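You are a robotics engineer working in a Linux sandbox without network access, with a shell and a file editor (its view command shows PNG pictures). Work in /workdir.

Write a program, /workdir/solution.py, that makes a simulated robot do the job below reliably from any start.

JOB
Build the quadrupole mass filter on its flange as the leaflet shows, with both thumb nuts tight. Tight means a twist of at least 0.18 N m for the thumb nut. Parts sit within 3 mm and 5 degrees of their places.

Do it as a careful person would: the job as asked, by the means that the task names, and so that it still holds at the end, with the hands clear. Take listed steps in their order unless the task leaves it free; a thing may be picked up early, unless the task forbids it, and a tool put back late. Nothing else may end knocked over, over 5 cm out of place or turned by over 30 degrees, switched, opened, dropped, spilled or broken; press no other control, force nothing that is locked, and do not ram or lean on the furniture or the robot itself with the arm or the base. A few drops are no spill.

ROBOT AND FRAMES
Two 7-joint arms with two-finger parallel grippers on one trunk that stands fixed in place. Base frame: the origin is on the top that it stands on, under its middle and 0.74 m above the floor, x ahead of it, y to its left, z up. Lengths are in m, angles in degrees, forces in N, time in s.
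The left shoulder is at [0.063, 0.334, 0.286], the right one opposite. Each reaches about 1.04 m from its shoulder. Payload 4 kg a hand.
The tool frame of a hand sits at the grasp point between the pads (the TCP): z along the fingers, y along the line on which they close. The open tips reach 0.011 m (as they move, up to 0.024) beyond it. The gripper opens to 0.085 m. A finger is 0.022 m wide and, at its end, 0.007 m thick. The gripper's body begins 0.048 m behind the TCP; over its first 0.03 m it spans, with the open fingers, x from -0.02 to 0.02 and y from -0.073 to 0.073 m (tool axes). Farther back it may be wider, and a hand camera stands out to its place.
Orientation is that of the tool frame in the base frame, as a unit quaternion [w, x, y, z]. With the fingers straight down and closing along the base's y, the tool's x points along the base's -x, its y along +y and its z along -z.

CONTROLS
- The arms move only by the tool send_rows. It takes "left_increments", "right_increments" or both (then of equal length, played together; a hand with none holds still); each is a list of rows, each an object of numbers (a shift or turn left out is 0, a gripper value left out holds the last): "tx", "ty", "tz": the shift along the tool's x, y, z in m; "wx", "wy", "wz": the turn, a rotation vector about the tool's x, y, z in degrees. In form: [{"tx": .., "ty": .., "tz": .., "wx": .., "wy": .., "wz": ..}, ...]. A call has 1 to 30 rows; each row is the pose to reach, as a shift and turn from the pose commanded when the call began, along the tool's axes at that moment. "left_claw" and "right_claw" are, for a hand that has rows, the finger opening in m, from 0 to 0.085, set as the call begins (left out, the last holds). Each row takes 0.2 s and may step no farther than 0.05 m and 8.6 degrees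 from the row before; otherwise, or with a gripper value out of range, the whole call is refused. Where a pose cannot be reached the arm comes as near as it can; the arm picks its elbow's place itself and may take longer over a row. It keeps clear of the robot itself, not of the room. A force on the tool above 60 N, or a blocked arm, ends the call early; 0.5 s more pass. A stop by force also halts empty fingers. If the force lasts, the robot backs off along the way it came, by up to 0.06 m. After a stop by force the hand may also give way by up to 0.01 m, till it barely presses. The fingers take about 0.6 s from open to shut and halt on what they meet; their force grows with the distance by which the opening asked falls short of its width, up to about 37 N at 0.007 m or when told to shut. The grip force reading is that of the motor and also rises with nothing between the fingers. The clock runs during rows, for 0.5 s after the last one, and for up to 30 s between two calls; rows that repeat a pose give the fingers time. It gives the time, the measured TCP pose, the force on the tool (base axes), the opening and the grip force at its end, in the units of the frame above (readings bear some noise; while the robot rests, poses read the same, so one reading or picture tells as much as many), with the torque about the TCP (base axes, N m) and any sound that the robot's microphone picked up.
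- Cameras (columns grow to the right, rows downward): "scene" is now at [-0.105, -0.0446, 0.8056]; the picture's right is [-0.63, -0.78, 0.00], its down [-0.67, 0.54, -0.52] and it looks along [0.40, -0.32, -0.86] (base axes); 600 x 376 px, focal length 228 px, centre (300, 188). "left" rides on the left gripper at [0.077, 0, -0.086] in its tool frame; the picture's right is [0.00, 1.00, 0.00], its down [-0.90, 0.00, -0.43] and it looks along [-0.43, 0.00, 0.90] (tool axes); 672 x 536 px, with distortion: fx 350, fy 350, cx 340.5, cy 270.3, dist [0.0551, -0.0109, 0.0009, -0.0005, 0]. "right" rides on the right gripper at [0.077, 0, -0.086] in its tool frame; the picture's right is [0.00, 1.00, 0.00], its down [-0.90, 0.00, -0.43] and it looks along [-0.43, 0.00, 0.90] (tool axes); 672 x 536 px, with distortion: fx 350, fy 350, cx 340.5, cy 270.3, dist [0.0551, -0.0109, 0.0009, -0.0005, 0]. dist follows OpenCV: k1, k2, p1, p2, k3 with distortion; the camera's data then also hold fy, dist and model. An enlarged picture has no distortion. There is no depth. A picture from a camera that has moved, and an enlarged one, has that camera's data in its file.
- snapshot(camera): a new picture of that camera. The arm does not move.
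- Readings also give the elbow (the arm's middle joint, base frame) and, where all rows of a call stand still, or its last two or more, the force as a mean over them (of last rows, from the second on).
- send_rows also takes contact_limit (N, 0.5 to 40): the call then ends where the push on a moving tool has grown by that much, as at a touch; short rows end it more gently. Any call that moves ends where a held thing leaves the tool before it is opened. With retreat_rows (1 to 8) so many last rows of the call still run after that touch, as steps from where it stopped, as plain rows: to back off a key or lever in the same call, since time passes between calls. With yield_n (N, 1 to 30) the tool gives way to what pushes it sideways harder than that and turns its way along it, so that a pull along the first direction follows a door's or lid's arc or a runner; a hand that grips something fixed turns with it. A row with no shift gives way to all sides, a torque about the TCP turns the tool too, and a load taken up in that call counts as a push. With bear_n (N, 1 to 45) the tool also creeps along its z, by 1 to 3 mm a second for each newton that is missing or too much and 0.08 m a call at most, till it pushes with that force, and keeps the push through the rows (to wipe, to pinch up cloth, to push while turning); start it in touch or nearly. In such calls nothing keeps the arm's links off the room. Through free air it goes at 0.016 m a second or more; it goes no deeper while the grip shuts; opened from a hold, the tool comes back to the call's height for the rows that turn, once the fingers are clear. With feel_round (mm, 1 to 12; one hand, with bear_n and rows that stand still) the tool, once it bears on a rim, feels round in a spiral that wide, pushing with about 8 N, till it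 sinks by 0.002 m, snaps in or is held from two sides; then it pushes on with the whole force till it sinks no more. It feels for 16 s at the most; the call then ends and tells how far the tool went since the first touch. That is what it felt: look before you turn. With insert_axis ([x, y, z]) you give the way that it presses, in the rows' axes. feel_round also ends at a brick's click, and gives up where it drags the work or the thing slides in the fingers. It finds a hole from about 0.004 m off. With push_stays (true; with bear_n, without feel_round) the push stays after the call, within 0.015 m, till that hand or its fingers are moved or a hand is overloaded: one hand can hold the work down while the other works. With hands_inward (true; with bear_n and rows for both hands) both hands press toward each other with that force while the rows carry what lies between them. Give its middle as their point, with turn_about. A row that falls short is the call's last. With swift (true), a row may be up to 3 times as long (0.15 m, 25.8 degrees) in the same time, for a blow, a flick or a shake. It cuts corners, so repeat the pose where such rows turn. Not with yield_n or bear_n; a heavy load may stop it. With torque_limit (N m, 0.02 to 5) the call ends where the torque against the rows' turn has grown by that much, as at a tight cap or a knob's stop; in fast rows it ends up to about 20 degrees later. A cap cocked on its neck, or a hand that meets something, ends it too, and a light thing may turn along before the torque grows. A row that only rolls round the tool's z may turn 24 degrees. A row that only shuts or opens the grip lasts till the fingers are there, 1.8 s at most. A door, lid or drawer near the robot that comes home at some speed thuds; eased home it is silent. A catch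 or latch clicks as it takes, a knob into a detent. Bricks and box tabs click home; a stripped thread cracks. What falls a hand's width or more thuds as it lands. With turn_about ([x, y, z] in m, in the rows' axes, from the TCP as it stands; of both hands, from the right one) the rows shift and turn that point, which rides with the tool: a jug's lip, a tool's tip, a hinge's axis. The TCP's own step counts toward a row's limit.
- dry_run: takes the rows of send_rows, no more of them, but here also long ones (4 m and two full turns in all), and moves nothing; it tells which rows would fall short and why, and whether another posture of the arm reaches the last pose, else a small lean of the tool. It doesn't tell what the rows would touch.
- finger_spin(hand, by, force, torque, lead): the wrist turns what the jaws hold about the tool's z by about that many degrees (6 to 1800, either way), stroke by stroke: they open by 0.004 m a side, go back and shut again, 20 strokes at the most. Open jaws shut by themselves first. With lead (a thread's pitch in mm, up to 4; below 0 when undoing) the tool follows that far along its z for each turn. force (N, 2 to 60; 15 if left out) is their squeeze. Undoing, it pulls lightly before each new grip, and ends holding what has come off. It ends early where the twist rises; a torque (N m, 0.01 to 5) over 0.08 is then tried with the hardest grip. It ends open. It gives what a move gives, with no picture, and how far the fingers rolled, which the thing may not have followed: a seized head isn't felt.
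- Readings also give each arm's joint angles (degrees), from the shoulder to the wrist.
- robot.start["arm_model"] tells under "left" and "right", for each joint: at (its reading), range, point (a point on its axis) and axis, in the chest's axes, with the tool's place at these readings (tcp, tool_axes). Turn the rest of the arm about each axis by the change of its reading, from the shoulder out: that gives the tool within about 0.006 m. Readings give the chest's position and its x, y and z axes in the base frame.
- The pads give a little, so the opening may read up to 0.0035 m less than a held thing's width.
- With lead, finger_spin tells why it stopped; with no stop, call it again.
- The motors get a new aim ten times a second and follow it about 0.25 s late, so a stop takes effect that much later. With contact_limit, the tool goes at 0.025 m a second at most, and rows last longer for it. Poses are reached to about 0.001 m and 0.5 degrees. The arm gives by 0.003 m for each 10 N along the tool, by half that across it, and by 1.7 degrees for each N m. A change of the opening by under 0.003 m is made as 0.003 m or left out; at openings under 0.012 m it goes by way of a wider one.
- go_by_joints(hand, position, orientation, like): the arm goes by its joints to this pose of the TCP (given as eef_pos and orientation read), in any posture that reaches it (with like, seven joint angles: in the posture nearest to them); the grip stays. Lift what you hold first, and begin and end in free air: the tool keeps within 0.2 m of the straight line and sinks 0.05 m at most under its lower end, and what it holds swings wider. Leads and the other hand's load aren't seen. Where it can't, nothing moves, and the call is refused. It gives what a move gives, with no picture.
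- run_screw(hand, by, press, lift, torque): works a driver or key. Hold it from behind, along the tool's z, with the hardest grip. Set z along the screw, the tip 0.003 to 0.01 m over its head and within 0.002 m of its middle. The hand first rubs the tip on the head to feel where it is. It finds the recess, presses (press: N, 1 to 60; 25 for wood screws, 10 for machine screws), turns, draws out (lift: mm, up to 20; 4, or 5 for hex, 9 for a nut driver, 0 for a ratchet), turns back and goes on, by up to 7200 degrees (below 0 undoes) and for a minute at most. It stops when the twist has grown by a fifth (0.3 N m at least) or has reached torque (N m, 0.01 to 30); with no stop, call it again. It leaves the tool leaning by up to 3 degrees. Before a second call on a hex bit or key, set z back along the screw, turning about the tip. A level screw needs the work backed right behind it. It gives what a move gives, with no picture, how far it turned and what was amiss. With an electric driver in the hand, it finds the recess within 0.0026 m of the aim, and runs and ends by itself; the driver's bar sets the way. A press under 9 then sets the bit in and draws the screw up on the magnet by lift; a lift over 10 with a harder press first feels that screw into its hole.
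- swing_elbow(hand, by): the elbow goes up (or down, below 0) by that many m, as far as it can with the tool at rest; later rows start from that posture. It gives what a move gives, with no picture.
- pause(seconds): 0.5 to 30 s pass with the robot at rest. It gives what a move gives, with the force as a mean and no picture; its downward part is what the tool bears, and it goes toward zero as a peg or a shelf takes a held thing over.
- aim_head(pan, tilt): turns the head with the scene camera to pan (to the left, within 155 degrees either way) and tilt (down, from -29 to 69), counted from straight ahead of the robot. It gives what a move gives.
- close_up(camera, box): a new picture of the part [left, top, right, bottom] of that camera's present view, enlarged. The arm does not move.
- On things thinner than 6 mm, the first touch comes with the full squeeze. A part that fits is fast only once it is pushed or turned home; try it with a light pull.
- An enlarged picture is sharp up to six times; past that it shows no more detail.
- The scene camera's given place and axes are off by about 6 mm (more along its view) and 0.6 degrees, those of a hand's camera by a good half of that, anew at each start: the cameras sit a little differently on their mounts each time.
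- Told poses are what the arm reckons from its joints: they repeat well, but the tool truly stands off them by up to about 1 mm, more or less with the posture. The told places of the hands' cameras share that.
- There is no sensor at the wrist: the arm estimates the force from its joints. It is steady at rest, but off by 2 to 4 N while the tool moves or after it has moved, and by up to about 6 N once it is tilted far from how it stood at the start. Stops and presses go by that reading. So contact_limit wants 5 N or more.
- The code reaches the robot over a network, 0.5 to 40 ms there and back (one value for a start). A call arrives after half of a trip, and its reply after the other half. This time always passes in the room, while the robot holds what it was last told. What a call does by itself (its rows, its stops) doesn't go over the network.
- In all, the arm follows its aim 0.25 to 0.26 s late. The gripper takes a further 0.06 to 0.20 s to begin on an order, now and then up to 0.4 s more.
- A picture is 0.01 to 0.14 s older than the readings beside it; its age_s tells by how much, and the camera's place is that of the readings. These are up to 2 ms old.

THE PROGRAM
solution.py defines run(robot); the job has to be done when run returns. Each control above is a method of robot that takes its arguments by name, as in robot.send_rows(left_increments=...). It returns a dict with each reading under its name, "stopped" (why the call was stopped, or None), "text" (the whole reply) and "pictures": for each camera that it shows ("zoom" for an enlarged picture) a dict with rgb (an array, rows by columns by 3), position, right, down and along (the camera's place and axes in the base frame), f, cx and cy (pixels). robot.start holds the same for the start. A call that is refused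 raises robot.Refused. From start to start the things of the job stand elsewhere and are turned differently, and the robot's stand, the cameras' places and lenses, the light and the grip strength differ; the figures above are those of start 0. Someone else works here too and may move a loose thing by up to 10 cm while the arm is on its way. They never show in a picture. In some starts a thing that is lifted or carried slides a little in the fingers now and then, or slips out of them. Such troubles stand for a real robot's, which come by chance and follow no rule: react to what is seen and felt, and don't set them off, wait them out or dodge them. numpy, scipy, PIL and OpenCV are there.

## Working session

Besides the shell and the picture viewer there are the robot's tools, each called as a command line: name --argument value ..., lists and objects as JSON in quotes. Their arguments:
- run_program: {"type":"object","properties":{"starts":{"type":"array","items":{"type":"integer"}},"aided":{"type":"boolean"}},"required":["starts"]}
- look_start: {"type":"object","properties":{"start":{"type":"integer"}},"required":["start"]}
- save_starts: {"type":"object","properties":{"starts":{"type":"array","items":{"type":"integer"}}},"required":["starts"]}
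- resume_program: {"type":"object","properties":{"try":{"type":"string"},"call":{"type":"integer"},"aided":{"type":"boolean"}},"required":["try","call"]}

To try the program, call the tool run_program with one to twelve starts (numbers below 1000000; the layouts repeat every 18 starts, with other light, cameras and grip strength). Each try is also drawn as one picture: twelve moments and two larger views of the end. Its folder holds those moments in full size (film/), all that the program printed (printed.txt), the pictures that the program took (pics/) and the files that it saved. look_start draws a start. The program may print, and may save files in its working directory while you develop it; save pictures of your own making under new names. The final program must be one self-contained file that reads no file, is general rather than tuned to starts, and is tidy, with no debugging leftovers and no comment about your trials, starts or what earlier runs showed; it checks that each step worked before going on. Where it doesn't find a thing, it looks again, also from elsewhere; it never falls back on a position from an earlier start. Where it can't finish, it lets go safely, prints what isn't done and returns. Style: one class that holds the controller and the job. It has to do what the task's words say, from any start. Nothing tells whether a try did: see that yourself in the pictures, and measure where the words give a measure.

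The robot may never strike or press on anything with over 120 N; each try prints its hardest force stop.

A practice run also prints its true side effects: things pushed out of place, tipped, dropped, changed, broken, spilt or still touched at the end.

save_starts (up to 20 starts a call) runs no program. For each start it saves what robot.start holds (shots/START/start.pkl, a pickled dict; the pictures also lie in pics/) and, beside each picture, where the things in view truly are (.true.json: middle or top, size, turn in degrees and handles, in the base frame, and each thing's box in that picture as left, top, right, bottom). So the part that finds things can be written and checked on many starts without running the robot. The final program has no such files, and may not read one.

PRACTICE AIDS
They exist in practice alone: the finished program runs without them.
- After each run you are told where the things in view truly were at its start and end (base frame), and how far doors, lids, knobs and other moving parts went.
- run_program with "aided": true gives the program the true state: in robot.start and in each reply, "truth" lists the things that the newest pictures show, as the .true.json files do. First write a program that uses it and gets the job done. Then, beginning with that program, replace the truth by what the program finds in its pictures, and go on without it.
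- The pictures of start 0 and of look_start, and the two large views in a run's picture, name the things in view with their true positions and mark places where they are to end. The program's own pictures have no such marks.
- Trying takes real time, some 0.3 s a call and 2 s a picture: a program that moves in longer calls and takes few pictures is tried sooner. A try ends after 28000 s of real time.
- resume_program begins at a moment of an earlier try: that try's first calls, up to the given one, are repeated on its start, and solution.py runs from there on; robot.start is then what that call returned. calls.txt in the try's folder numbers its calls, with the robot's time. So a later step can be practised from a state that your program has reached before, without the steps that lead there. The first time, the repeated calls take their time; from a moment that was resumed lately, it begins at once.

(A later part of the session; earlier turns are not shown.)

```bash
cd /workdir && cat dev/p5_job.py; cat dev/tail.py
```

```text
    # ---- The job ----

    def prepare(self):
        """Finds the flange and the boards, and calibrates the hands' cameras."""
        for hand in SHOULDER:
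            self.park(hand)
        self.find_leaflet()
        for pan, tilt in ((-25, 60), (-40, 55), (0, 55), (-10, 68)):
            self.robot.aim_head(pan=pan, tilt=tilt)
            pictures, middle = self.overview(), np.array([0.42, -0.15, 0])
            for board in self.leads:
                self.leads[board] = [fit.pose[:3, 3] for fit in self.spot(pictures, board, middle, 0.6, 4)[:2]]
            for fit in self.spot(pictures, "flange", middle, 0.55, 4)[:2]:
                self.flange = fit.pose
                if fit.support > 0.4 and all(self.calibrate(hand) or self.calibrate(hand) for hand in ("right", "left")):
                    return
            for hand in SHOULDER:
                self.park(hand)
        raise RuntimeError("the flange is not to be seen")

    def recover(self):
        """After a setback: puts down what is held, and draws the working hand clear."""
        for _ in range(3):
            with suppress(*self.setbacks):
                if self.held:
                    self.rise(self.held.hand)
                    self.set_down()
        for hand in SHOULDER:
            if hand not in self.parked and not self.held:
                self.rise(hand)

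    def install(self, step):
        """Puts a part into its seat; each round begins with a look at how far that has come."""
        self.released = []
        for attempt in range(16):
            try:
                near = any(norm((place - self.flange[:3, 3])[:2]) < 0.09 for place in self.released)
                pose = self.inspect(step) if near else None
                height = None if pose is None else (inv(self.flange) @ pose)[2, 3]
                if pose is None:
                    self.fetch(step, self.locate(step.kind, attempt))
                elif height < step.seat[2] + 1.8 * MM + 0.04 * PARTS[step.kind].height:
                    self.seated.append(step)
                    return
                elif step.kind == "nut" and height < THREAD_START + 2 * MM:
                    self.run_down(step, height)
                else:
                    self.free(step, pose)
            except self.setbacks as setback:
                print(f"Setback: {setback}.")
                self.recover()
        raise RuntimeError(f"the {step.kind} is not in its seat")

    def fetch(self, step, parts):
        """Brings one of the parts to its seat or, if that cannot be done, to where it can be taken better."""
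        grasp = self.approach(parts, step, detour=5) if len(self.missed) < 2 else None
        if grasp is None:
            self.missed = []
            self.push(max(parts, key=lambda one: one.merit))
            return
        self.take(grasp)
        if not self.move(grasp.hand, shifted(self.aim[grasp.hand], 36 * MM * UP), 0.008, contact_limit=15):
            raise RuntimeError(f"the {step.kind} does not come free")
        if grasp.direct:
            self.carry_to_flange(step)
            self.lower(step, *self.enter(step))
        else:
            self.set_down()

    def free(self, step, pose):
        """Takes hold of a part that hangs above its seat, and works it down."""
        grasp = self.approach([SimpleNamespace(kind=step.kind, pose=pose, merit=0, looks=[])], step, np.inf)
        if grasp is None:
            self.missed = []
            raise RuntimeError(f"the {step.kind} hangs where it cannot be taken")
        self.take(grasp)
        held = inv(self.flange) @ self.aim[grasp.hand] @ self.held.pose
        spin = frame(axes=turn("z", azimuth(held[:3, 0])))
        options = self.placings(grasp.hand, step, grasp.hold)
        release = min(options, key=lambda option: norm(option[1] - spin))[2]
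        any(self.ease_past(step, spin, max(held[2, 3], release + 6 * MM), attempt) for attempt in range(4))
        self.lower(step, spin, release)

    def straddle(self, step, height):
        """Sets open fingers round a nut on its stud, with room to turn; gives the hand."""
        model = PARTS["nut"]
        place = carry(self.flange, np.r_[step.seat[:2], height + model.height - 10 * MM + fingertip(model.width)])
        tools = {hand: frame(place, down(azimuth(SHOULDER[hand] - place) + 60)) for hand in SHOULDER}
        for hand in sorted(tools, key=lambda hand: self.strain(hand, tools[hand]) + (hand in self.parked)):
            if self.travel(hand, shifted(tools[hand], 25 * MM * UP), [tools[hand]], model.width + 10 * MM):
                if self.move(hand, tools[hand], 0.004, contact_limit=8):
                    return hand
                break
        raise RuntimeError("the fingers do not get round the nut")

    def run_down(self, step, height):
        """Spins a nut down its thread until it meets the lens."""
        hand = self.straddle(step, height)
        lowest = self.aim[hand][2, 3] - (height - step.seat[2]) - MM
        for _ in range(6):
            self.now = self.robot.finger_spin(hand=hand, by=720, force=15, torque=0.25, lead=1.0)
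            self.aim[hand] = self.tool(hand)
            if self.now["stopped"] or self.aim[hand][2, 3] < lowest:
                break
        self.rise(hand)
        self.unwind(hand)

    def wring(self, step):
        """Turns a seated nut on with the hardest grip, and tells whether it is tight.

        It is, once it bears twice the twist that is asked for, or stands still while its corners prise the fingers open.
        """
        hand = self.straddle(step, step.seat[2])
        self.move(hand, self.aim[hand], opening=0)
        slack = self.robot.pause(seconds=0.5)[hand + "_wrist_torque"][2]
        twists, widths, tight = [0.0], [self.now[hand + "_gripper_width"]], False
        while not tight and len(twists) < 22 and self.move(hand, self.aim[hand] @ frame(axes=turn("z", 5))):
            twists.append(self.now[hand + "_wrist_torque"][2] - slack)
            widths.append(self.now[hand + "_gripper_width"])
            prised = widths[-1] > min(widths) + 0.6 * MM and np.ptp(twists) > TIGHT
            tight = prised or min(twists[-2:]) > 2.3 * TIGHT
        self.move(hand, self.aim[hand], opening=PARTS["nut"].width + 10 * MM)
        self.rise(hand)
        self.unwind(hand)
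        return tight

    def tighten(self, step):
        for attempt in range(5):
            try:
                self.inspect(step)
                if attempt:
                    self.run_down(step, step.seat[2] + MM)
                if self.wring(step):
                    return
            except self.setbacks as setback:
                print(f"Setback: {setback}.")
                self.recover()
        raise RuntimeError("a thumb nut is not tight")

    def build(self):
        try:
            self.prepare()
            self.locate("rod", 0)
            for step in STEPS:
                self.install(step)
            for step in STEPS[-2:]:
                self.tighten(step)
            print("The mass filter is built, and both thumb nuts are tight.")
        except self.setbacks as failure:
            missing = [step.kind for step in STEPS[len(self.seated):]] + ["tightening the nuts"]
            print(f"Not finished: {failure}. Still to do: {', '.join(missing)}.")
            self.recover()
        for hand in SHOULDER:
            with suppress(*self.setbacks):
                self.park(hand)


def run(robot):
    Builder(robot).build()


# ---- DEV HOOKS ----
import time as _t, pickle as _p, traceback as _tb
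np.set_printoptions(precision=1, suppress=True, linewidth=200)
_TQ = []; _LOG = open("dev.txt", "w"); _N = [0]; _PICS = []
_NAME = {'entrance lens':'entrance lens','white pole collar':'white collar','pink pole collar':'pink collar','exit lens':'exit lens','pole rod':'rod','long sleeve':'sleeve','short spacer':'spacer','thumb nut':'nut'}
def _d(T): return 'None' if T is None else '%s y%.1f t%.1f' % (T[:3, 3] * 1e3, azimuth(T[:3, 0]), angle(T[:3, 2], UP))
def _say(s, *a): print('%6.1f #%d' % (s.now['time'], _N[0]), *a, file=_LOG, flush=True)
def _err(s, kind, T):
    c = carry(T, UP * PARTS[kind].height / 2 + UP * .002 * (kind == 'exit lens')); tr = [t for t in getattr(s, 'truth', []) if _NAME.get(t['name']) == kind]
    if not tr: return ''
    t = min(tr, key=lambda t: norm(c - t['centre'])); return 'ERR %s tt%s' % ((c - t['centre']) * 1e3, t.get('tilt'))
def _hook(name, after):
    f = getattr(Builder, name)
    def g(s, *a, **k):
        t = _t.process_time()
        try: r = f(s, *a, **k)
        except Exception as e:
            if not getattr(e, 'told', 0): _say(s, 'RAISE in', name, repr(e)); e.told = 1
            raise
        m = after(s, r, *a, **k)
        if m: _say(s, name, m, '(%.1fs)' % (_t.process_time() - t))
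        return r
    setattr(Builder, name, g)
def _look(s, r, hand, *a, **k):
    r.number = len(_PICS); _PICS.append(dict(jpg=cv2.imencode('.jpg', np.ascontiguousarray(r.rgb[..., ::-1]), [1, 93])[1], pose=r.pose, f=r.f, centre=r.centre, margin=cv2.imencode('.png', (r.margin > 0).astype('u1'))[1], tool=s.tool(hand), hand=hand, fits=[], time=s.now['time'], call=_N[0], truth=getattr(s, 'truth', None),
        state=dict(leaflet=s.leaflet, flange=s.flange, boards=dict(s.boards), seated=len(s.seated), astray=dict(s.astray), held=s.held and SimpleNamespace(**vars(s.held)), loose=[SimpleNamespace(kind=o.kind, pose=o.pose, merit=o.merit, support=o.support, looks=[]) for o in s.loose], mounts=dict(s.mounts), lenses={h: dict(pose=l.pose, f=l.f, centre=l.centre) for h, l in s.lenses.items()})))
    s.last = []
def _fit(s, r, pictures, edges, *a, **k):
  for picture in pictures:
    if hasattr(picture, 'number'): _PICS[picture.number]['fits'].append((s.project(picture, s.visible_edges(edges, r.pose, picture.pose[:3, 3])[0]).astype('f2'), r.support, r.pose)); s.last.append(r.support)
def _sup(s): return 'pic%d sup %s' % (len(_PICS) - 1, ' '.join('%.2f' % v for v in getattr(s, 'last', [])[-6:]))
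_hook('look', _look); _hook('fit', _fit)
_hook('play', lambda s, r, h, poses, *a, **k: None if r else 'MISS %s %s off %s F %s J %s' % (h, (s.now['stopped'] or '')[:50], (s.tool(h)[:3, 3] - poses[-1][:3, 3]) * 1e3, s.now[h + '_ft_force'], s.now[h + '_joint angles']))
_hook('in_reach', lambda s, r, h, stops: None if r else 'NO %s %s' % (h, _d(stops[-1])))
_hook('solve_mount', lambda s, r, *a: None) if 0 else None
_hook('calibrate', lambda s, r, h: '%s %s mount %s %s flange %s' % (h, r, s.mounts[h][:3, 3] * 1e3, np.degrees(rotation_vector(s.mounts[h][:3, :3])), _d(s.flange)))
_hook('find_leaflet', lambda s, r: str([(l[:3] * 1e3, azimuth(l[3:6])) for l in s.leaflet]))
_hook('prepare', lambda s, r: str({k: [(v * 1e3).astype(int).tolist() for v in l] for k, l in s.leads.items()}))
_hook('survey', lambda s, r, place, *a: 'pic%d at %s boards %s: ' % (len(_PICS) - 1, place * 1e3, [k[0] for k in s.boards]) + '; '.join('%s %s t%.0f s%.2f' % (o.kind[:4], (middle_of(o.kind, o.pose) * 1e3).astype(int), angle(o.pose[:3, 2], UP), o.support) for o in s.loose if o.kind in (STEPS[len(s.seated)].kind, *s.astray)) + ' TRUE ' + ' '.join('%s t%s' % ((np.array(t['centre']) * 1e3).astype(int), t['tilt']) for t in getattr(s, 'truth', []) if _NAME.get(t['name']) == STEPS[len(s.seated)].kind))
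_hook('approach', lambda s, g, *a, **k: 'NO WAY' if g is None else ('' if g.direct else 'DETOUR ') + '%s %s %s lean %.0f hold %s open %.0f %s %s' % (g.hand, g.part.kind, _d(g.part.pose), angle(g.hold[:3, 2], -UP) * np.sign(-g.hold[0, 2] + 1e-9), carry(g.hold, UP * fingertip(PARTS[g.part.kind].width)) * 1e3, g.opening * 1e3, _sup(s), _err(s, g.part.kind, g.part.pose)))
_hook('examine', lambda s, r, q: 'pic%d %s -> ' % (len(_PICS) - 1, middle_of(q.kind, q.pose) * 1e3) + ''.join('%s az%.0f t%.1f s%.2f %s' % (middle_of(o.kind, o.pose) * 1e3, azimuth(o.pose[:3, 2]), angle(o.pose[:3, 2], UP), o.support, _err(s, o.kind, o.pose)) for o in s.loose[-1:] if o.looks and o.looks[1].number == len(_PICS) - 1))
_hook('push', lambda s, r, o: '%s -> %s' % (middle_of(o.kind, o.pose) * 1e3, s.astray[o.kind] * 1e3))
_hook('take', lambda s, r, g: 'w %.1f' % (s.now[g.hand + '_gripper_width'] * 1e3))
_hook('measure_flange', lambda s, r, h: '%s %s %s' % (r, _d(s.flange), _sup(s)))
_hook('check_grip', lambda s, r, h: '%s in flange %s %s' % (_sup(s), _d(inv(s.flange) @ s.tool(h) @ s.held.pose), _err(s, s.held.kind, s.tool(h) @ s.held.pose)))
_hook('enter', lambda s, r, st: 'spin %.0f release %.1f' % (azimuth(r[0][:3, 0]), r[1] * 1e3))
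_lg = Builder.let_go
def _let(s): _say(s, 'let_go at %.1f F %s' % (s.held_height() * 1e3, s.now[s.held.hand + '_ft_force'])); return _lg(s)
Builder.let_go = _let
_hook('inspect', lambda s, r, st: '%s %s %s %s' % (st.kind, _d(None if r is None else inv(s.flange) @ r), _sup(s), '' if r is None else _err(s, st.kind, r)))
for _n in ('install', 'free', 'run_down', 'tighten'): _hook(_n, lambda s, r, st, *a: 'DONE ' + st.kind)
_hook('set_down', lambda s, r: str({k: v * 1e3 for k, v in s.astray.items()}))
for _n in ('recover', 'carry_to_flange', 'locate', 'travel', 'park'): _hook(_n, lambda s, r, *a, **k: None)
def _wr(s, r, st):
    m = '%s %s' % (r, ' '.join(_TQ)); _TQ.clear(); return m
_hook('wring', _wr)
class _Spy:
    def __init__(s, r): s.r = r; s.start = r.start; s.Refused = r.Refused
    def __getattr__(s, n):
        def g(**k):
            r = getattr(s.r, n)(**k); _N[0] += 1
            if 'truth' in r and n == 'close_up': s.b.truth = r['truth']
            if n == 'finger_spin': _say(s.b, 'spin', r['stopped'], r[k['hand'] + '_eef_pos'], r[k['hand'] + '_wrist_torque'])
            if r.get('sound') or 'thud' in r.get('text', '') or 'crack' in r.get('text', ''): _say(s.b, 'SOUND', [l for l in r['text'].split('\n') if 'thud' in l or 'sound' in l or 'crack' in l])
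            if len(s.b.seated) == 14 and n in ('send_rows', 'pause'): _TQ.extend('%.2f/%.1f' % (r[h + '_wrist_torque'][2], r[h + '_gripper_width'] * 1e3) for h in SHOULDER if r[h + '_gripper_width'] < .027)
            return r
        return g
def run(robot):
    spy = _Spy(robot); b = spy.b = Builder(spy)
    try: b.build()
    except Exception: _tb.print_exc(file=_LOG); print(_tb.format_exc()[-600:])
    finally: _p.dump(_PICS, open('pics.pkl', 'wb')); _say(b, 'END cpu %.0f' % _t.process_time()); _LOG.close()
```

```bash
cd /workdir && rm -rf runs/*/pics; sed -n 262,342p <(cat dev/p2_motion.py dev/p3_look.py)
```

```text
    def measure_flange(self, hand):
        """Renews the flange's pose; False if it has to be looked at again."""
        hidden = placed(SOLIDS[self.held.kind], self.tool(hand) @ self.held.pose) if self.held else NOTHING
        points = carry(self.flange, FLANGE[:, :3] * MM)
        fit = self.fit_flange(self.look(hand, points, 8 * MM, hidden), self.flange)
        if fit.support > 0.5:
            self.flange = fit.pose
            return True
        self.find_flange(self.look(hand, points, 0.12, hidden))
        return False

    def calibrate(self, hand):
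        """Learns how a hand's camera sits on its mount, from views of the flange."""
        sightings = []
        for bearing, roll in ((180, 0), (90, 100), (0, 0), (-90, -100), (135, -50), (-135, 50)):
            middle = carry(self.flange, 0.02 * UP)
            if len(sightings) == 4 or not self.watch(middle, 0.29, [(bearing, t, roll) for t in (20, 12, 4, -4)], [hand]):
                continue
            if not sightings and not self.find_flange(self.look(hand, middle, 0.12), slack=10):
                return False
            picture = self.look(hand, carry(self.flange, FLANGE[:, :3] * MM), 12 * MM)
            fit = self.fit_flange(picture, self.flange, slack=10)
            fit = self.fit([picture], FLANGE, fit.pose, (1.5, 1.5, 4), (0.7, 0.7, 1.5))
            if fit.support > 0.55:
                sightings.append((picture.pose, inv(picture.pose) @ fit.pose))
        if len(sightings) < 3:
            return False
        mount, flange, misfit = self.solve_mount(sightings, self.flange)
        if misfit < 10:
            self.mounts[hand], self.flange = self.mounts[hand] @ mount, flange
        return misfit < 10

    def has_colour(self, picture, kind, pose):
        model = PARTS[kind]
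        pose = flipped(kind, pose) if pose[2, 2] < 0 else pose
        if not model.round:
            points = np.array(list(product((-0.04, -0.022, 0.022, 0.04), (-0.013, 0.013), [model.height])))
        elif pose[2, 2] > 0.7:
            points = circle({"rod": 3, "nut": 9}.get(kind, 5.3), model.height / MM)[:, :3] * MM
        else:
            points = np.outer(np.linspace(0.1, 0.9, 15), model.height * UP)
        at = self.project(picture, carry(pose, points))[None].astype(np.float32)
        shown = self.margins(picture, at) > 1
        if shown.mean() < 0.3:
            return False
        red, green, blue = np.median(cv2.remap(picture.rgb, at, None, cv2.INTER_LINEAR)[shown], axis=0) + 5.0
        colour = np.log(red / green), np.log(red / blue), max(red, green, blue) / picture.white
        return np.all((model.colour[:, 0] < colour) & (colour < model.colour[:, 1]))

    def drop(self, kind, pose):
        """How far a part is above the nearest of the tops under its middle or, if it leans, under its lower end."""
        model, middle, fixtures = PARTS[kind], middle_of(kind, pose), self.fixtures()
        steep = abs(pose[2, 2])
        foot = middle - pose[:3, 2] * np.sign(pose[2, 2]) * model.height / 2 * (steep > 0.06)
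        under = gaps([frame(foot * (1, 1, 0))], solid(0, 200)[None], fixtures)[0] < 0
        tops = list(fixtures[under, 2] + fixtures[under, 14]) or [0.0]
        lowest = middle[2] - (model.height * steep + model.width * norm(pose[:2, 2]) * (steep < 0.99)) / 2
        return min((lowest - top for top in tops), key=abs)

    def grounded(self, picture, kind, pose, within):
        """A part slid along the line of sight onto the top that is under it, if that is near enough."""
        drop, sight = self.drop(kind, pose), middle_of(kind, pose) - picture.pose[:3, 3]
        return shifted(pose, -sight * drop / sight[2]) if -4 * within < drop < within else pose

    def rests(self, kind, place):
        """How a part may rest near a place: its pose over the origin, and how to search for it so."""
        model = PARTS[kind]
        floors, half = [8 * MM if model.round else 14 * MM], model.width / 2
        if kind in self.astray and norm((place - self.flange[:3, 3])[:2]) < 0.15:
            floors += [s.seat[2] + PARTS[s.kind].height for s in self.seated if not PARTS[s.kind].round][-1:]
        for floor in floors:
            pixel, yaws = (0.7 * MM, [0]) if model.round else (1.5 * MM, range(0, 180, 5))
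            yield frame(floor * UP), dict(level=floor + model.height, pixel=pixel, yaws=yaws)
            if kind in self.astray and model.round:
                yaws = range(0, 180, 4) if model.either_way else range(0, 360, 8)
                yield (frame((model.height / 2, 0, floor + half), turn("y", -90)),
                       dict(level=floor + 1.5 * half, band=0.6 * half, pixel=half / 9, yaws=yaws))

    def suited(self, picture, kind, pose):
        """The picture as it best shows a part in about that pose, with the model that goes with it.
```

run_program --starts '[42,43,44,45,46,47,48,49,50,51,52,53]' --aided true

```text
start 42: the program ran to its end; ended at 994 s after 532 calls; force stops 0; side effects: none; picture: runs/036_start42/film.png
truly, at the start (base frame, m): entrance lens middle [0.157, -0.245, 0.018], turned 4.0 degrees; white pole collar middle [0.277, -0.237, 0.024], turned 4.0 degrees; pink pole collar middle [0.249, -0.147, 0.022], turned -107.0 degrees; exit lens middle [0.152, -0.169, 0.02], turned 4.0 degrees; pole rod middle [0.677, -0.197, 0.058], turned 35.0 degrees; pole rod middle [0.713, -0.172, 0.058], turned 35.0 degrees; pole rod middle [0.749, -0.147, 0.058], turned 35.0 degrees; pole rod middle [0.785, -0.121, 0.058], turned 35.0 degrees; long sleeve middle [0.709, -0.243, 0.04], turned 35.0 degrees; short spacer middle [0.717, -0.203, 0.016], turned 32.0 degrees; long sleeve middle [0.817, -0.167, 0.04], turned 35.0 degrees; thumb nut middle [0.76, -0.253, 0.016], turned -143.0 degrees; thumb nut middle [0.793, -0.211, 0.016], turned 119.0 degrees; blue lab t-shirt middle [0.367, 0.042, 0.044], its own corners (two of the hem, then the upper outer ends) [[0.376, -0.052, 0.004], [0.348, 0.052, 0.002],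 [0.496, -0.038, 0.012], [0.308, -0.027, 0.001]], the middle of its top edge [0.4, 0.153, 0.004], 12% lying open; quadrupole leaflet middle [0.763, 0.096, 0.133], turned 9.0 degrees; quadrupole flange middle [0.48, -0.19, 0.077], turned 0.0 degrees
truly, at the end (base frame, m): entrance lens middle [0.481, -0.19, 0.025], turned -1.0 degrees; white pole collar middle [0.48, -0.19, 0.035], turned 0.0 degrees; pink pole collar middle [0.481, -0.19, 0.113], turned 179.0 degrees; exit lens middle [0.481, -0.19, 0.137], turned -1.0 degrees; pole rod middle [0.472, -0.182, 0.081], turned 49.0 degrees; pole rod middle [0.488, -0.198, 0.081], turned 35.0 degrees; pole rod middle [0.472, -0.198, 0.081], turned 11.0 degrees; long sleeve middle [0.446, -0.19, 0.075], turned 64.0 degrees; short spacer middle [0.447, -0.19, 0.126], turned 106.0 degrees; long sleeve middle [0.514, -0.19, 0.075], turned 17.0 degrees; short spacer middle [0.515, -0.19, 0.126], turned -7.0 degrees; thumb nut middle [0.446, -0.19, 0.144], turned 170.0 degrees; thumb nut middle [0.514, -0.19, 0.144], turned 116.0 degrees; blue lab t-shirt middle [0.367, 0.042, 0.044], its own corners (two of the hem, then the upper outer ends) [[0.376, -0.052, 0.004], [0.348, 0.052, 0.002], [0.496, -0.038, 0.012], [0.308, -0.027, 0.001]], the middle of its top edge [0.4, 0.153, 0.004], 12% lying open
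The mass filter is built, and both thumb nuts are tight.

start 43: the program ran to its end; ended at 1036 s after 548 calls; force stops 0; side effects: none; picture: runs/036_start43/film.png
truly, at the start (base frame, m): entrance lens middle [0.053, -0.231, 0.018], turned 9.0 degrees; white pole collar middle [0.185, -0.221, 0.022], turned 91.0 degrees; pink pole collar middle [0.16, -0.137, 0.022], turned 9.0 degrees; exit lens middle [0.041, -0.156, 0.02], turned 9.0 degrees; pole rod middle [0.585, -0.155, 0.058], turned 10.0 degrees; pole rod middle [0.628, -0.147, 0.058], turned 10.0 degrees; pole rod middle [0.672, -0.14, 0.058], turned 10.0 degrees; pole rod middle [0.715, -0.132, 0.058], turned 10.0 degrees; long sleeve middle [0.595, -0.21, 0.04], turned 10.0 degrees; short spacer middle [0.638, -0.202, 0.016], turned 10.0 degrees; long sleeve middle [0.725, -0.187, 0.04], turned 10.0 degrees; short spacer middle [0.691, -0.209, 0.016], turned 9.0 degrees; thumb nut middle [0.608, -0.254, 0.016], turned -45.0 degrees; thumb nut middle [0.691, -0.248, 0.016], turned -141.0 degrees; quadrupole leaflet middle [0.632, 0.149, 0.133], turned 11.0 degrees; pole board middle [0.66, -0.199, 0.019], turned 10.0 degrees
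truly, at the end (base frame, m): entrance lens middle [0.379, -0.191, 0.025], turned -4.0 degrees; white pole collar middle [0.379, -0.191, 0.035], turned 176.0 degrees; pink pole collar middle [0.378, -0.191, 0.113], turned -4.0 degrees; exit lens middle [0.378, -0.191, 0.137], turned 176.0 degrees; pole rod middle [0.387, -0.184, 0.081], turned -16.0 degrees; pole rod middle [0.371, -0.183, 0.081], turned 17.0 degrees; pole rod middle [0.386, -0.2, 0.081], turned 8.0 degrees; pole rod middle [0.37, -0.199, 0.081], turned -15.0 degrees; long sleeve middle [0.344, -0.189, 0.075], turned -23.0 degrees; short spacer middle [0.345, -0.189, 0.126], turned 8.0 degrees; long sleeve middle [0.412, -0.193, 0.075], turned -38.0 degrees; short spacer middle [0.412, -0.194, 0.126], turned 81.0 degrees; thumb nut middle [0.345, -0.189, 0.144], turned -104.0 degrees; thumb nut middle [0.412, -0.193, 0.144], turned 147.0 degrees; blue lab t-shirt middle [0.267, 0.042, 0.044], its own corners (two of the hem, then the upper outer ends) [[0.276, -0.052, 0.004], [0.248, 0.052, 0.002], [0.396, -0.038, 0.012], [0.208, -0.027, 0.001]], the middle of its top edge [0.3, 0.153, 0.004], 12% lying open; quadrupole leaflet middle [0.632, 0.149, 0.133], turned 11.0 degrees
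The mass filter is built, and both thumb nuts are tight.

start 44: the program ran to its end; ended at 1735 s after 914 calls; force stops 0; side effects: none; picture: runs/036_start44/film.png
truly, at the start (base frame, m): entrance lens middle [0.038, -0.224, 0.018], turned -1.0 degrees; white pole collar middle [0.158, -0.226, 0.024], turned -1.0 degrees; pink pole collar middle [0.16, -0.15, 0.022], turned -1.0 degrees; exit lens middle [0.04, -0.148, 0.02], turned -1.0 degrees; pole rod middle [0.584, -0.134, 0.058], turned 0.0 degrees; pole rod middle [0.628, -0.134, 0.058], turned 0.0 degrees; pole rod middle [0.672, -0.134, 0.058], turned 0.0 degrees; pole rod middle [0.716, -0.134, 0.058], turned 0.0 degrees; long sleeve middle [0.584, -0.19, 0.04], turned 0.0 degrees; short spacer middle [0.615, -0.187, 0.016], turned -123.0 degrees; long sleeve middle [0.716, -0.19, 0.04], turned 0.0 degrees; short spacer middle [0.647, -0.233, 0.016], turned 156.0 degrees; thumb nut middle [0.574, -0.24, 0.016], turned -148.0 degrees; thumb nut middle [0.691, -0.242, 0.016], turned 0.0 degrees; blue lab t-shirt middle [0.267, 0.042, 0.044], its own corners (two of the hem, then the upper outer ends) [[0.276, -0.052, 0.004], [0.248, 0.052, 0.002], [0.396, -0.039, 0.012], [0.208, -0.027, 0.001]], the middle of its top edge [0.3, 0.152, 0.004], 12% lying open; quadrupole flange middle [0.38, -0.19, 0.077], turned 0.0 degrees
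truly, at the end (base frame, m): entrance lens middle [0.379, -0.19, 0.025], turned 0.0 degrees; white pole collar middle [0.379, -0.19, 0.035], turned 0.0 degrees; pink pole collar middle [0.38, -0.19, 0.113], turned 1.0 degrees; exit lens middle [0.381, -0.19, 0.137], turned -179.0 degrees; pole rod middle [0.388, -0.182, 0.081], turned -37.0 degrees; pole rod middle [0.388, -0.198, 0.081], turned 18.0 degrees; pole rod middle [0.372, -0.182, 0.081], turned 18.0 degrees; pole rod middle [0.371, -0.198, 0.081], turned -7.0 degrees; long sleeve middle [0.346, -0.19, 0.075], turned -10.0 degrees; short spacer middle [0.414, -0.19, 0.126], turned -92.0 degrees; long sleeve middle [0.414, -0.19, 0.075], turned -28.0 degrees; short spacer middle [0.346, -0.191, 0.126], turned 159.0 degrees; thumb nut middle [0.346, -0.19, 0.144], turned 160.0 degrees; thumb nut middle [0.414, -0.19, 0.144], turned 36.0 degrees; blue lab t-shirt middle [0.268, 0.042, 0.043], its own corners (two of the hem, then the upper outer ends) [[0.276, -0.052, 0.004], [0.248, 0.052, 0.002], [0.397, -0.038, 0.012], [0.208, -0.027, 0.001]], the middle of its top edge [0.3, 0.152, 0.004], 12% lying open
Setback: the nut is not where it was seen.
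Setback: the nut is not where it was seen.
Setback: it found no way there; nothing moved.
Setback: the fingers did not shut on the nut.
Setback: no nut is to be seen.
The mass filter is built, and both thumb nuts are tight.

start 45: the program ran to its end; ended at 1015 s after 531 calls; force stops 0; side effects: none; picture: runs/036_start45/film.png
truly, at the start (base frame, m): entrance lens middle [0.056, -0.219, 0.018], turned 5.0 degrees; white pole collar middle [0.162, -0.217, 0.024], turned 55.0 degrees; pink pole collar middle [0.169, -0.133, 0.022], turned 5.0 degrees; exit lens middle [0.05, -0.143, 0.02], turned 5.0 degrees; pole rod middle [0.584, -0.129, 0.058], turned 2.0 degrees; pole rod middle [0.628, -0.127, 0.058], turned 2.0 degrees; pole rod middle [0.672, -0.126, 0.058], turned 2.0 degrees; pole rod middle [0.716, -0.124, 0.058], turned 2.0 degrees; long sleeve middle [0.586, -0.185, 0.04], turned 2.0 degrees; short spacer middle [0.698, -0.234, 0.016], turned -125.0 degrees; long sleeve middle [0.718, -0.18, 0.04], turned 2.0 degrees; short spacer middle [0.7, -0.152, 0.016], turned 118.0 degrees; thumb nut middle [0.614, -0.236, 0.016], turned 2.0 degrees; thumb nut middle [0.658, -0.24, 0.016], turned 28.0 degrees; blue lab t-shirt middle [0.267, 0.042, 0.044], its own corners (two of the hem, then the upper outer ends) [[0.276, -0.052, 0.004], [0.248, 0.052, 0.002], [0.396, -0.038, 0.012], [0.208, -0.027, 0.001]], the middle of its top edge [0.3, 0.153, 0.004], 12% lying open; quadrupole flange middle [0.38, -0.19, 0.077], turned 0.0 degrees
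truly, at the end (base frame, m): entrance lens middle [0.38, -0.19, 0.025], turned 0.0 degrees; white pole collar middle [0.38, -0.19, 0.035], turned 1.0 degrees; pink pole collar middle [0.381, -0.19, 0.113], turned 0.0 degrees; exit lens middle [0.381, -0.19, 0.137], turned -180.0 degrees; pole rod middle [0.388, -0.182, 0.081], turned -10.0 degrees; pole rod middle [0.372, -0.182, 0.081], turned -1.0 degrees; pole rod middle [0.388, -0.198, 0.081], turned -11.0 degrees; pole rod middle [0.372, -0.198, 0.081], turned -10.0 degrees; long sleeve middle [0.347, -0.19, 0.075], turned -9.0 degrees; short spacer middle [0.347, -0.19, 0.126], turned -109.0 degrees; long sleeve middle [0.415, -0.19, 0.075], turned -25.0 degrees; short spacer middle [0.415, -0.19, 0.126], turned 46.0 degrees; thumb nut middle [0.346, -0.19, 0.144], turned -26.0 degrees; thumb nut middle [0.414, -0.19, 0.144], turned -14.0 degrees; blue lab t-shirt middle [0.267, 0.042, 0.044], its own corners (two of the hem, then the upper outer ends) [[0.276, -0.052, 0.004], [0.248, 0.052, 0.002], [0.396, -0.038, 0.012], [0.208, -0.027, 0.001]], the middle of its top edge [0.3, 0.153, 0.004], 12% lying open
The mass filter is built, and both thumb nuts are tight.

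start 46: the program ran to its end; ended at 1057 s after 548 calls; force stops 0; side effects: none; picture: runs/036_start46/film.png
truly, at the start (base frame, m): entrance lens middle [0.046, -0.227, 0.018], turned -4.0 degrees; white pole collar middle [0.165, -0.235, 0.024], turned -4.0 degrees; pink pole collar middle [0.188, -0.131, 0.02], turned -132.0 degrees; exit lens middle [0.051, -0.152, 0.02], turned -4.0 degrees; pole rod middle [0.583, -0.13, 0.058], turned -5.0 degrees; pole rod middle [0.627, -0.133, 0.058], turned -5.0 degrees; pole rod middle [0.671, -0.137, 0.058], turned -5.0 degrees; pole rod middle [0.715, -0.14, 0.058], turned -5.0 degrees; long sleeve middle [0.579, -0.186, 0.04], turned -5.0 degrees; short spacer middle [0.677, -0.189, 0.016], turned -18.0 degrees; long sleeve middle [0.71, -0.196, 0.04], turned -5.0 degrees; short spacer middle [0.642, -0.257, 0.016], turned 10.0 degrees; thumb nut middle [0.574, -0.232, 0.016], turned 75.0 degrees; thumb nut middle [0.713, -0.238, 0.016], turned -103.0 degrees; quadrupole leaflet middle [0.731, 0.042, 0.133], turned 10.0 degrees; pole board middle [0.644, -0.191, 0.019], turned -5.0 degrees
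truly, at the end (base frame, m): entrance lens middle [0.379, -0.19, 0.025], turned 1.0 degrees; white pole collar middle [0.38, -0.19, 0.035], turned 0.0 degrees; pink pole collar middle [0.38, -0.19, 0.113], turned -180.0 degrees; exit lens middle [0.38, -0.19, 0.137], turned 0.0 degrees; pole rod middle [0.388, -0.182, 0.081], turned -8.0 degrees; pole rod middle [0.372, -0.182, 0.081], turned 12.0 degrees; pole rod middle [0.388, -0.198, 0.081], turned -3.0 degrees; pole rod middle [0.372, -0.198, 0.081], turned -12.0 degrees; long sleeve middle [0.346, -0.19, 0.075], turned -3.0 degrees; short spacer middle [0.414, -0.19, 0.126], turned -20.0 degrees; long sleeve middle [0.414, -0.19, 0.075], turned -33.0 degrees; short spacer middle [0.346, -0.19, 0.126], turned 23.0 degrees; thumb nut middle [0.414, -0.19, 0.144], turned 38.0 degrees; thumb nut middle [0.346, -0.19, 0.144], turned -112.0 degrees; blue lab t-shirt middle [0.267, 0.042, 0.043], its own corners (two of the hem, then the upper outer ends) [[0.276, -0.052, 0.004], [0.248, 0.052, 0.002], [0.396, -0.038, 0.012], [0.208, -0.027, 0.001]], the middle of its top edge [0.3, 0.153, 0.004], 12% lying open
Setback: the rod slipped out of the fingers.
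Setback: the exit lens slipped out of the fingers.
The mass filter is built, and both thumb nuts are tight.

start 47: the program ran to its end; ended at 1019 s after 533 calls; force stops 0; side effects: none; picture: runs/036_start47/film.png
truly, at the start (base frame, m): entrance lens middle [0.149, -0.206, 0.018], turned -10.0 degrees; white pole collar middle [0.236, -0.25, 0.022], turned -52.0 degrees; pink pole collar middle [0.281, -0.151, 0.022], turned -10.0 degrees; exit lens middle [0.162, -0.131, 0.02], turned -10.0 degrees; pole rod middle [0.694, -0.122, 0.058], turned -10.0 degrees; pole rod middle [0.737, -0.13, 0.058], turned -10.0 degrees; pole rod middle [0.78, -0.137, 0.058], turned -10.0 degrees; pole rod middle [0.824, -0.145, 0.058], turned -10.0 degrees; long sleeve middle [0.684, -0.177, 0.04], turned -10.0 degrees; long sleeve middle [0.814, -0.2, 0.04], turned -10.0 degrees; thumb nut middle [0.688, -0.242, 0.016], turned -55.0 degrees; thumb nut middle [0.757, -0.256, 0.016], turned -122.0 degrees; blue lab t-shirt middle [0.367, 0.042, 0.044], its own corners (two of the hem, then the upper outer ends) [[0.376, -0.052, 0.004], [0.348, 0.052, 0.002], [0.496, -0.038, 0.012], [0.308, -0.027, 0.001]], the middle of its top edge [0.4, 0.153, 0.004], 12% lying open; quadrupole flange middle [0.48, -0.19, 0.077], turned 0.0 degrees; quadrupole leaflet middle [0.821, 0.062, 0.133], turned -12.0 degrees; lens board middle [0.215, -0.179, 0.008], turned -10.0 degrees
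truly, at the end (base frame, m): entrance lens middle [0.48, -0.19, 0.025], turned 0.0 degrees; white pole collar middle [0.48, -0.189, 0.035], turned 0.0 degrees; pink pole collar middle [0.48, -0.19, 0.113], turned 0.0 degrees; exit lens middle [0.48, -0.19, 0.137], turned 0.0 degrees; pole rod middle [0.472, -0.181, 0.081], turned -12.0 degrees; pole rod middle [0.488, -0.198, 0.081], turned -57.0 degrees; pole rod middle [0.488, -0.181, 0.081], turned -11.0 degrees; pole rod middle [0.472, -0.198, 0.081], turned -142.0 degrees; long sleeve middle [0.446, -0.19, 0.075], turned -23.0 degrees; short spacer middle [0.446, -0.19, 0.126], turned -23.0 degrees; long sleeve middle [0.514, -0.19, 0.075], turned -24.0 degrees; thumb nut middle [0.446, -0.19, 0.144], turned -73.0 degrees; thumb nut middle [0.514, -0.19, 0.144], turned -154.0 degrees; blue lab t-shirt middle [0.367, 0.042, 0.044], its own corners (two of the hem, then the upper outer ends) [[0.376, -0.052, 0.004], [0.348, 0.052, 0.002], [0.496, -0.038, 0.012], [0.308, -0.027, 0.001]], the middle of its top edge [0.4, 0.153, 0.004], 12% lying open
The mass filter is built, and both thumb nuts are tight.

start 48: the program ran to its end; ended at 1026 s after 543 calls; force stops 0; side effects: none; picture: runs/036_start48/film.png
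truly, at the start (base frame, m): entrance lens middle [0.044, -0.216, 0.018], turned -2.0 degrees; white pole collar middle [0.151, -0.251, 0.021], turned -86.0 degrees; pink pole collar middle [0.177, -0.124, 0.022], turned -172.0 degrees; exit lens middle [0.046, -0.14, 0.02], turned -2.0 degrees; pole rod middle [0.587, -0.125, 0.058], turned -6.0 degrees; pole rod middle [0.631, -0.13, 0.058], turned -6.0 degrees; pole rod middle [0.675, -0.134, 0.058], turned -6.0 degrees; pole rod middle [0.718, -0.139, 0.058], turned -6.0 degrees; long sleeve middle [0.581, -0.18, 0.04], turned -6.0 degrees; short spacer middle [0.641, -0.158, 0.016], turned 9.0 degrees; long sleeve middle [0.712, -0.195, 0.04], turned -6.0 degrees; thumb nut middle [0.6, -0.235, 0.016], turned -6.0 degrees; thumb nut middle [0.681, -0.244, 0.016], turned -6.0 degrees; blue lab t-shirt middle [0.267, 0.042, 0.044], its own corners (two of the hem, then the upper outer ends) [[0.276, -0.052, 0.004], [0.248, 0.052, 0.002], [0.396, -0.039, 0.012], [0.208, -0.027, 0.001]], the middle of its top edge [0.3, 0.152, 0.004], 12% lying open; quadrupole flange middle [0.38, -0.19, 0.077], turned 0.0 degrees; quadrupole leaflet middle [0.688, 0.069, 0.133], turned 13.0 degrees
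truly, at the end (base frame, m): entrance lens middle [0.379, -0.191, 0.025], turned 0.0 degrees; white pole collar middle [0.38, -0.19, 0.035], turned 0.0 degrees; pink pole collar middle [0.38, -0.19, 0.113], turned -180.0 degrees; exit lens middle [0.379, -0.19, 0.137], turned 0.0 degrees; pole rod middle [0.388, -0.183, 0.081], turned -19.0 degrees; pole rod middle [0.388, -0.198, 0.081], turned -12.0 degrees; pole rod middle [0.372, -0.183, 0.081], turned 10.0 degrees; pole rod middle [0.372, -0.199, 0.081], turned -19.0 degrees; long sleeve middle [0.346, -0.19, 0.075], turned -6.0 degrees; short spacer middle [0.414, -0.19, 0.126], turned -61.0 degrees; long sleeve middle [0.414, -0.19, 0.075], turned -35.0 degrees; short spacer middle [0.346, -0.19, 0.126], turned -18.0 degrees; thumb nut middle [0.414, -0.19, 0.144], turned -48.0 degrees; thumb nut middle [0.346, -0.19, 0.144], turned -33.0 degrees; blue lab t-shirt middle [0.267, 0.042, 0.044], its own corners (two of the hem, then the upper outer ends) [[0.276, -0.052, 0.004], [0.248, 0.052, 0.002], [0.396, -0.039, 0.012], [0.208, -0.027, 0.001]], the middle of its top edge [0.3, 0.152, 0.004], 12% lying open
The mass filter is built, and both thumb nuts are tight.

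start 49: the program ran to its end; ended at 1028 s after 534 calls; force stops 0; side effects: none; picture: runs/036_start49/film.png
truly, at the start (base frame, m): entrance lens middle [0.049, -0.235, 0.018], turned 0.0 degrees; white pole collar middle [0.177, -0.256, 0.022], turned 54.0 degrees; pink pole collar middle [0.169, -0.159, 0.022], turned 0.0 degrees; exit lens middle [0.049, -0.159, 0.02], turned 0.0 degrees; pole rod middle [0.581, -0.128, 0.058], turned 3.0 degrees; pole rod middle [0.625, -0.126, 0.058], turned 3.0 degrees; pole rod middle [0.669, -0.123, 0.058], turned 3.0 degrees; pole rod middle [0.713, -0.12, 0.058], turned 3.0 degrees; long sleeve middle [0.584, -0.184, 0.04], turned 3.0 degrees; short spacer middle [0.659, -0.184, 0.016], turned 70.0 degrees; long sleeve middle [0.716, -0.176, 0.04], turned 3.0 degrees; short spacer middle [0.656, -0.227, 0.016], turned 45.0 degrees; thumb nut middle [0.613, -0.234, 0.016], turned 3.0 degrees; thumb nut middle [0.694, -0.23, 0.016], turned 3.0 degrees; quadrupole leaflet middle [0.643, 0.099, 0.133], turned -3.0 degrees; pole board middle [0.65, -0.18, 0.019], turned 3.0 degrees
truly, at the end (base frame, m): entrance lens middle [0.38, -0.19, 0.025], turned 0.0 degrees; white pole collar middle [0.38, -0.19, 0.035], turned 180.0 degrees; pink pole collar middle [0.38, -0.19, 0.113], turned 0.0 degrees; exit lens middle [0.381, -0.19, 0.137], turned 180.0 degrees; pole rod middle [0.388, -0.182, 0.081], turned -9.0 degrees; pole rod middle [0.388, -0.198, 0.081], turned 11.0 degrees; pole rod middle [0.372, -0.182, 0.081], turned 0.0 degrees; pole rod middle [0.372, -0.198, 0.081], turned -34.0 degrees; long sleeve middle [0.346, -0.19, 0.075], turned -9.0 degrees; short spacer middle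 [0.414, -0.19, 0.126], turned 53.0 degrees; long sleeve middle [0.414, -0.19, 0.075], turned -24.0 degrees; short spacer middle [0.347, -0.19, 0.126], turned 58.0 degrees; thumb nut middle [0.346, -0.19, 0.144], turned -41.0 degrees; thumb nut middle [0.414, -0.19, 0.144], turned -56.0 degrees; blue lab t-shirt middle [0.267, 0.042, 0.044], its own corners (two of the hem, then the upper outer ends) [[0.276, -0.052, 0.004], [0.248, 0.052, 0.002], [0.396, -0.038, 0.012], [0.208, -0.027, 0.001]], the middle of its top edge [0.3, 0.153, 0.004], 12% lying open
The mass filter is built, and both thumb nuts are tight.

start 50: the program ran to its end; ended at 1018 s after 543 calls; force stops 0; side effects: none; picture: runs/036_start50/film.png
truly, at the start (base frame, m): entrance lens middle [0.054, -0.21, 0.018], turned -7.0 degrees; white pole collar middle [0.189, -0.239, 0.024], turned 42.0 degrees; pink pole collar middle [0.161, -0.123, 0.021], turned -86.0 degrees; exit lens middle [0.063, -0.135, 0.02], turned -7.0 degrees; pole rod middle [0.58, -0.127, 0.058], turned -2.0 degrees; pole rod middle [0.624, -0.128, 0.058], turned -2.0 degrees; pole rod middle [0.668, -0.129, 0.058], turned -2.0 degrees; pole rod middle [0.712, -0.131, 0.058], turned -2.0 degrees; long sleeve middle [0.578, -0.183, 0.04], turned -2.0 degrees; short spacer middle [0.622, -0.165, 0.016], turned 44.0 degrees; long sleeve middle [0.71, -0.187, 0.04], turned -2.0 degrees; short spacer middle [0.591, -0.155, 0.016], turned -78.0 degrees; thumb nut middle [0.622, -0.223, 0.016], turned -61.0 degrees; thumb nut middle [0.695, -0.256, 0.016], turned 42.0 degrees; quadrupole leaflet middle [0.638, 0.095, 0.133], turned -5.0 degrees; pole board middle [0.644, -0.185, 0.019],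 turned -2.0 degrees
truly, at the end (base frame, m): entrance lens middle [0.379, -0.19, 0.025], turned 0.0 degrees; white pole collar middle [0.38, -0.19, 0.035], turned 180.0 degrees; pink pole collar middle [0.38, -0.19, 0.113], turned -179.0 degrees; exit lens middle [0.38, -0.19, 0.137], turned 0.0 degrees; pole rod middle [0.388, -0.199, 0.081], turned 14.0 degrees; pole rod middle [0.372, -0.182, 0.081], turned 16.0 degrees; pole rod middle [0.388, -0.182, 0.081], turned -35.0 degrees; pole rod middle [0.372, -0.199, 0.081], turned -10.0 degrees; long sleeve middle [0.346, -0.19, 0.075], turned -1.0 degrees; short spacer middle [0.346, -0.191, 0.126], turned -29.0 degrees; long sleeve middle [0.414, -0.19, 0.075], turned -30.0 degrees; short spacer middle [0.414, -0.19, 0.126], turned -155.0 degrees; thumb nut middle [0.414, -0.19, 0.144], turned -112.0 degrees; thumb nut middle [0.346, -0.19, 0.144], turned 4.0 degrees; blue lab t-shirt middle [0.267, 0.042, 0.044], its own corners (two of the hem, then the upper outer ends) [[0.276, -0.052, 0.004], [0.248, 0.052, 0.002], [0.396, -0.038, 0.012], [0.208, -0.027, 0.001]], the middle of its top edge [0.3, 0.153, 0.004], 12% lying open
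The mass filter is built, and both thumb nuts are tight.

start 51: the program ran to its end; ended at 1060 s after 544 calls; force stops 0; side effects: none; picture: runs/036_start51/film.png
truly, at the start (base frame, m): entrance lens middle [0.049, -0.217, 0.018], turned -8.0 degrees; white pole collar middle [0.168, -0.233, 0.024], turned -8.0 degrees; pink pole collar middle [0.166, -0.174, 0.022], turned 172.0 degrees; exit lens middle [0.059, -0.141, 0.02], turned -8.0 degrees; pole rod middle [0.582, -0.136, 0.058], turned 3.0 degrees; pole rod middle [0.626, -0.133, 0.058], turned 3.0 degrees; pole rod middle [0.67, -0.131, 0.058], turned 3.0 degrees; pole rod middle [0.714, -0.129, 0.058], turned 3.0 degrees; long sleeve middle [0.585, -0.192, 0.04], turned 3.0 degrees; short spacer middle [0.647, -0.257, 0.016], turned 120.0 degrees; long sleeve middle [0.717, -0.185, 0.04], turned 3.0 degrees; short spacer middle [0.633, -0.205, 0.016], turned 96.0 degrees; thumb nut middle [0.578, -0.23, 0.016], turned -126.0 degrees; thumb nut middle [0.694, -0.238, 0.016], turned 3.0 degrees; quadrupole leaflet middle [0.73, 0.024, 0.133], turned -1.0 degrees; pole board middle [0.651, -0.188, 0.019], turned 3.0 degrees
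truly, at the end (base frame, m): entrance lens middle [0.38, -0.19, 0.025], turned 0.0 degrees; white pole collar middle [0.381, -0.19, 0.035], turned -1.0 degrees; pink pole collar middle [0.381, -0.19, 0.113], turned 180.0 degrees; exit lens middle [0.381, -0.19, 0.137], turned 0.0 degrees; pole rod middle [0.389, -0.182, 0.081], turned -38.0 degrees; pole rod middle [0.389, -0.199, 0.081], turned -8.0 degrees; pole rod middle [0.373, -0.182, 0.081], turned 18.0 degrees; pole rod middle [0.372, -0.198, 0.081], turned -12.0 degrees; long sleeve middle [0.346, -0.19, 0.075], turned -10.0 degrees; short spacer middle [0.347, -0.19, 0.126], turned 120.0 degrees; long sleeve middle [0.415, -0.19, 0.075], turned -25.0 degrees; short spacer middle [0.415, -0.19, 0.126], turned -172.0 degrees; thumb nut middle [0.346, -0.19, 0.144], turned 171.0 degrees; thumb nut middle [0.414, -0.19, 0.144], turned -64.0 degrees; blue lab t-shirt middle [0.267, 0.042, 0.044], its own corners (two of the hem, then the upper outer ends) [[0.276, -0.052, 0.004], [0.248, 0.052, 0.002], [0.396, -0.038, 0.012], [0.208, -0.027, 0.001]], the middle of its top edge [0.3, 0.153, 0.004], 12% lying open
The mass filter is built, and both thumb nuts are tight.

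start 52: the program ran to its end; ended at 1086 s after 574 calls; force stops 0; side effects: none; picture: runs/036_start52/film.png
truly, at the start (base frame, m): entrance lens middle [0.045, -0.209, 0.018], turned 4.0 degrees; white pole collar middle [0.165, -0.2, 0.024], turned 4.0 degrees; pink pole collar middle [0.159, -0.124, 0.022], turned 4.0 degrees; exit lens middle [0.039, -0.134, 0.02], turned 4.0 degrees; pole rod middle [0.584, -0.137, 0.058], turned 1.0 degrees; pole rod middle [0.628, -0.136, 0.058], turned 1.0 degrees; pole rod middle [0.672, -0.136, 0.058], turned 1.0 degrees; pole rod middle [0.716, -0.135, 0.058], turned 1.0 degrees; long sleeve middle [0.585, -0.193, 0.04], turned 1.0 degrees; short spacer middle [0.655, -0.251, 0.016], turned 149.0 degrees; long sleeve middle [0.717, -0.191, 0.04], turned 1.0 degrees; short spacer middle [0.691, -0.22, 0.016], turned -64.0 degrees; thumb nut middle [0.629, -0.192, 0.016], turned 13.0 degrees; thumb nut middle [0.606, -0.248, 0.016], turned -35.0 degrees; quadrupole leaflet middle [0.665, 0.055, 0.133], turned -15.0 degrees; pole board middle [0.651, -0.192, 0.019], turned 1.0 degrees
truly, at the end (base frame, m): entrance lens middle [0.379, -0.19, 0.025], turned 0.0 degrees; white pole collar middle [0.379, -0.189, 0.035], turned 0.0 degrees; pink pole collar middle [0.38, -0.19, 0.113], turned 0.0 degrees; exit lens middle [0.38, -0.19, 0.137], turned 180.0 degrees; pole rod middle [0.388, -0.181, 0.081], turned -11.0 degrees; pole rod middle [0.388, -0.197, 0.081], turned -11.0 degrees; pole rod middle [0.372, -0.182, 0.081], turned -2.0 degrees; pole rod middle [0.372, -0.197, 0.081], turned -12.0 degrees; long sleeve middle [0.346, -0.19, 0.075], turned -9.0 degrees; short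 spacer middle [0.414, -0.19, 0.126], turned 152.0 degrees; long sleeve middle [0.414, -0.19, 0.075], turned -27.0 degrees; short spacer middle [0.346, -0.19, 0.126], turned -104.0 degrees; thumb nut middle [0.414, -0.19, 0.144], turned -71.0 degrees; thumb nut middle [0.346, -0.19, 0.144], turned -77.0 degrees; blue lab t-shirt middle [0.267, 0.042, 0.044], its own corners (two of the hem, then the upper outer ends) [[0.276, -0.052, 0.004], [0.248, 0.052, 0.002], [0.396, -0.038, 0.012], [0.208, -0.027, 0.001]], the middle of its top edge [0.3, 0.153, 0.004], 12% lying open
Setback: the exit lens slipped out of the fingers.
Setback: the exit lens slipped out of the fingers.
The mass filter is built, and both thumb nuts are tight.

start 53: the program ran to its end; ended at 1529 s after 847 calls; force stops 0; side effects: none; picture: runs/036_start53/film.png
truly, at the start (base frame, m): entrance lens middle [0.05, -0.228, 0.018], turned 0.0 degrees; white pole collar middle [0.191, -0.261, 0.022], turned 37.0 degrees; pink pole collar middle [0.17, -0.152, 0.022], turned 0.0 degrees; exit lens middle [0.05, -0.152, 0.02], turned 0.0 degrees; pole rod middle [0.581, -0.143, 0.058], turned -9.0 degrees; pole rod middle [0.625, -0.15, 0.058], turned -9.0 degrees; pole rod middle [0.668, -0.157, 0.058], turned -9.0 degrees; pole rod middle [0.711, -0.165, 0.058], turned -9.0 degrees; long sleeve middle [0.572, -0.199, 0.04], turned -9.0 degrees; long sleeve middle [0.702, -0.22, 0.04], turned -9.0 degrees; short spacer middle [0.659, -0.213, 0.016], turned -9.0 degrees; thumb nut middle [0.589, -0.254, 0.016], turned -9.0 degrees; thumb nut middle [0.652, -0.244, 0.016], turned 79.0 degrees; blue lab t-shirt middle [0.267, 0.042, 0.044], its own corners (two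 of the hem, then the upper outer ends) [[0.276, -0.052, 0.004], [0.248, 0.052, 0.002], [0.396, -0.038, 0.012], [0.208, -0.027, 0.001]], the middle of its top edge [0.3, 0.153, 0.004], 12% lying open; quadrupole flange middle [0.38, -0.19, 0.077], turned 0.0 degrees; quadrupole leaflet middle [0.65, 0.094, 0.133], turned 2.0 degrees
truly, at the end (base frame, m): entrance lens middle [0.38, -0.19, 0.025], turned 0.0 degrees; white pole collar middle [0.381, -0.19, 0.035], turned 180.0 degrees; pink pole collar middle [0.38, -0.19, 0.113], turned 0.0 degrees; exit lens middle [0.381, -0.19, 0.137], turned 0.0 degrees; pole rod middle [0.389, -0.182, 0.081], turned -30.0 degrees; pole rod middle [0.389, -0.198, 0.081], turned 2.0 degrees; pole rod middle [0.372, -0.182, 0.081], turned 3.0 degrees; pole rod middle [0.372, -0.198, 0.081], turned -32.0 degrees; long sleeve middle [0.414, -0.19, 0.075], turned -23.0 degrees; short spacer middle [0.347, -0.19, 0.126], turned -69.0 degrees; long sleeve middle [0.346, -0.19, 0.075], turned -9.0 degrees; short spacer middle [0.414, -0.19, 0.126], turned -67.0 degrees; thumb nut middle [0.346, -0.19, 0.144], turned -49.0 degrees; thumb nut middle [0.414, -0.19, 0.144], turned 76.0 degrees; blue lab t-shirt middle [0.267, 0.042, 0.044], its own corners (two of the hem, then the upper outer ends) [[0.276, -0.052, 0.004], [0.248, 0.052, 0.002], [0.396, -0.038, 0.012], [0.208, -0.027, 0.001]], the middle of its top edge [0.3, 0.153, 0.004], 12% lying open
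Setback: the spacer cannot be made out between the fingers.
Setback: the nut slipped out of the fingers.
Setback: no nut is to be seen.
The mass filter is built, and both thumb nuts are tight.
```

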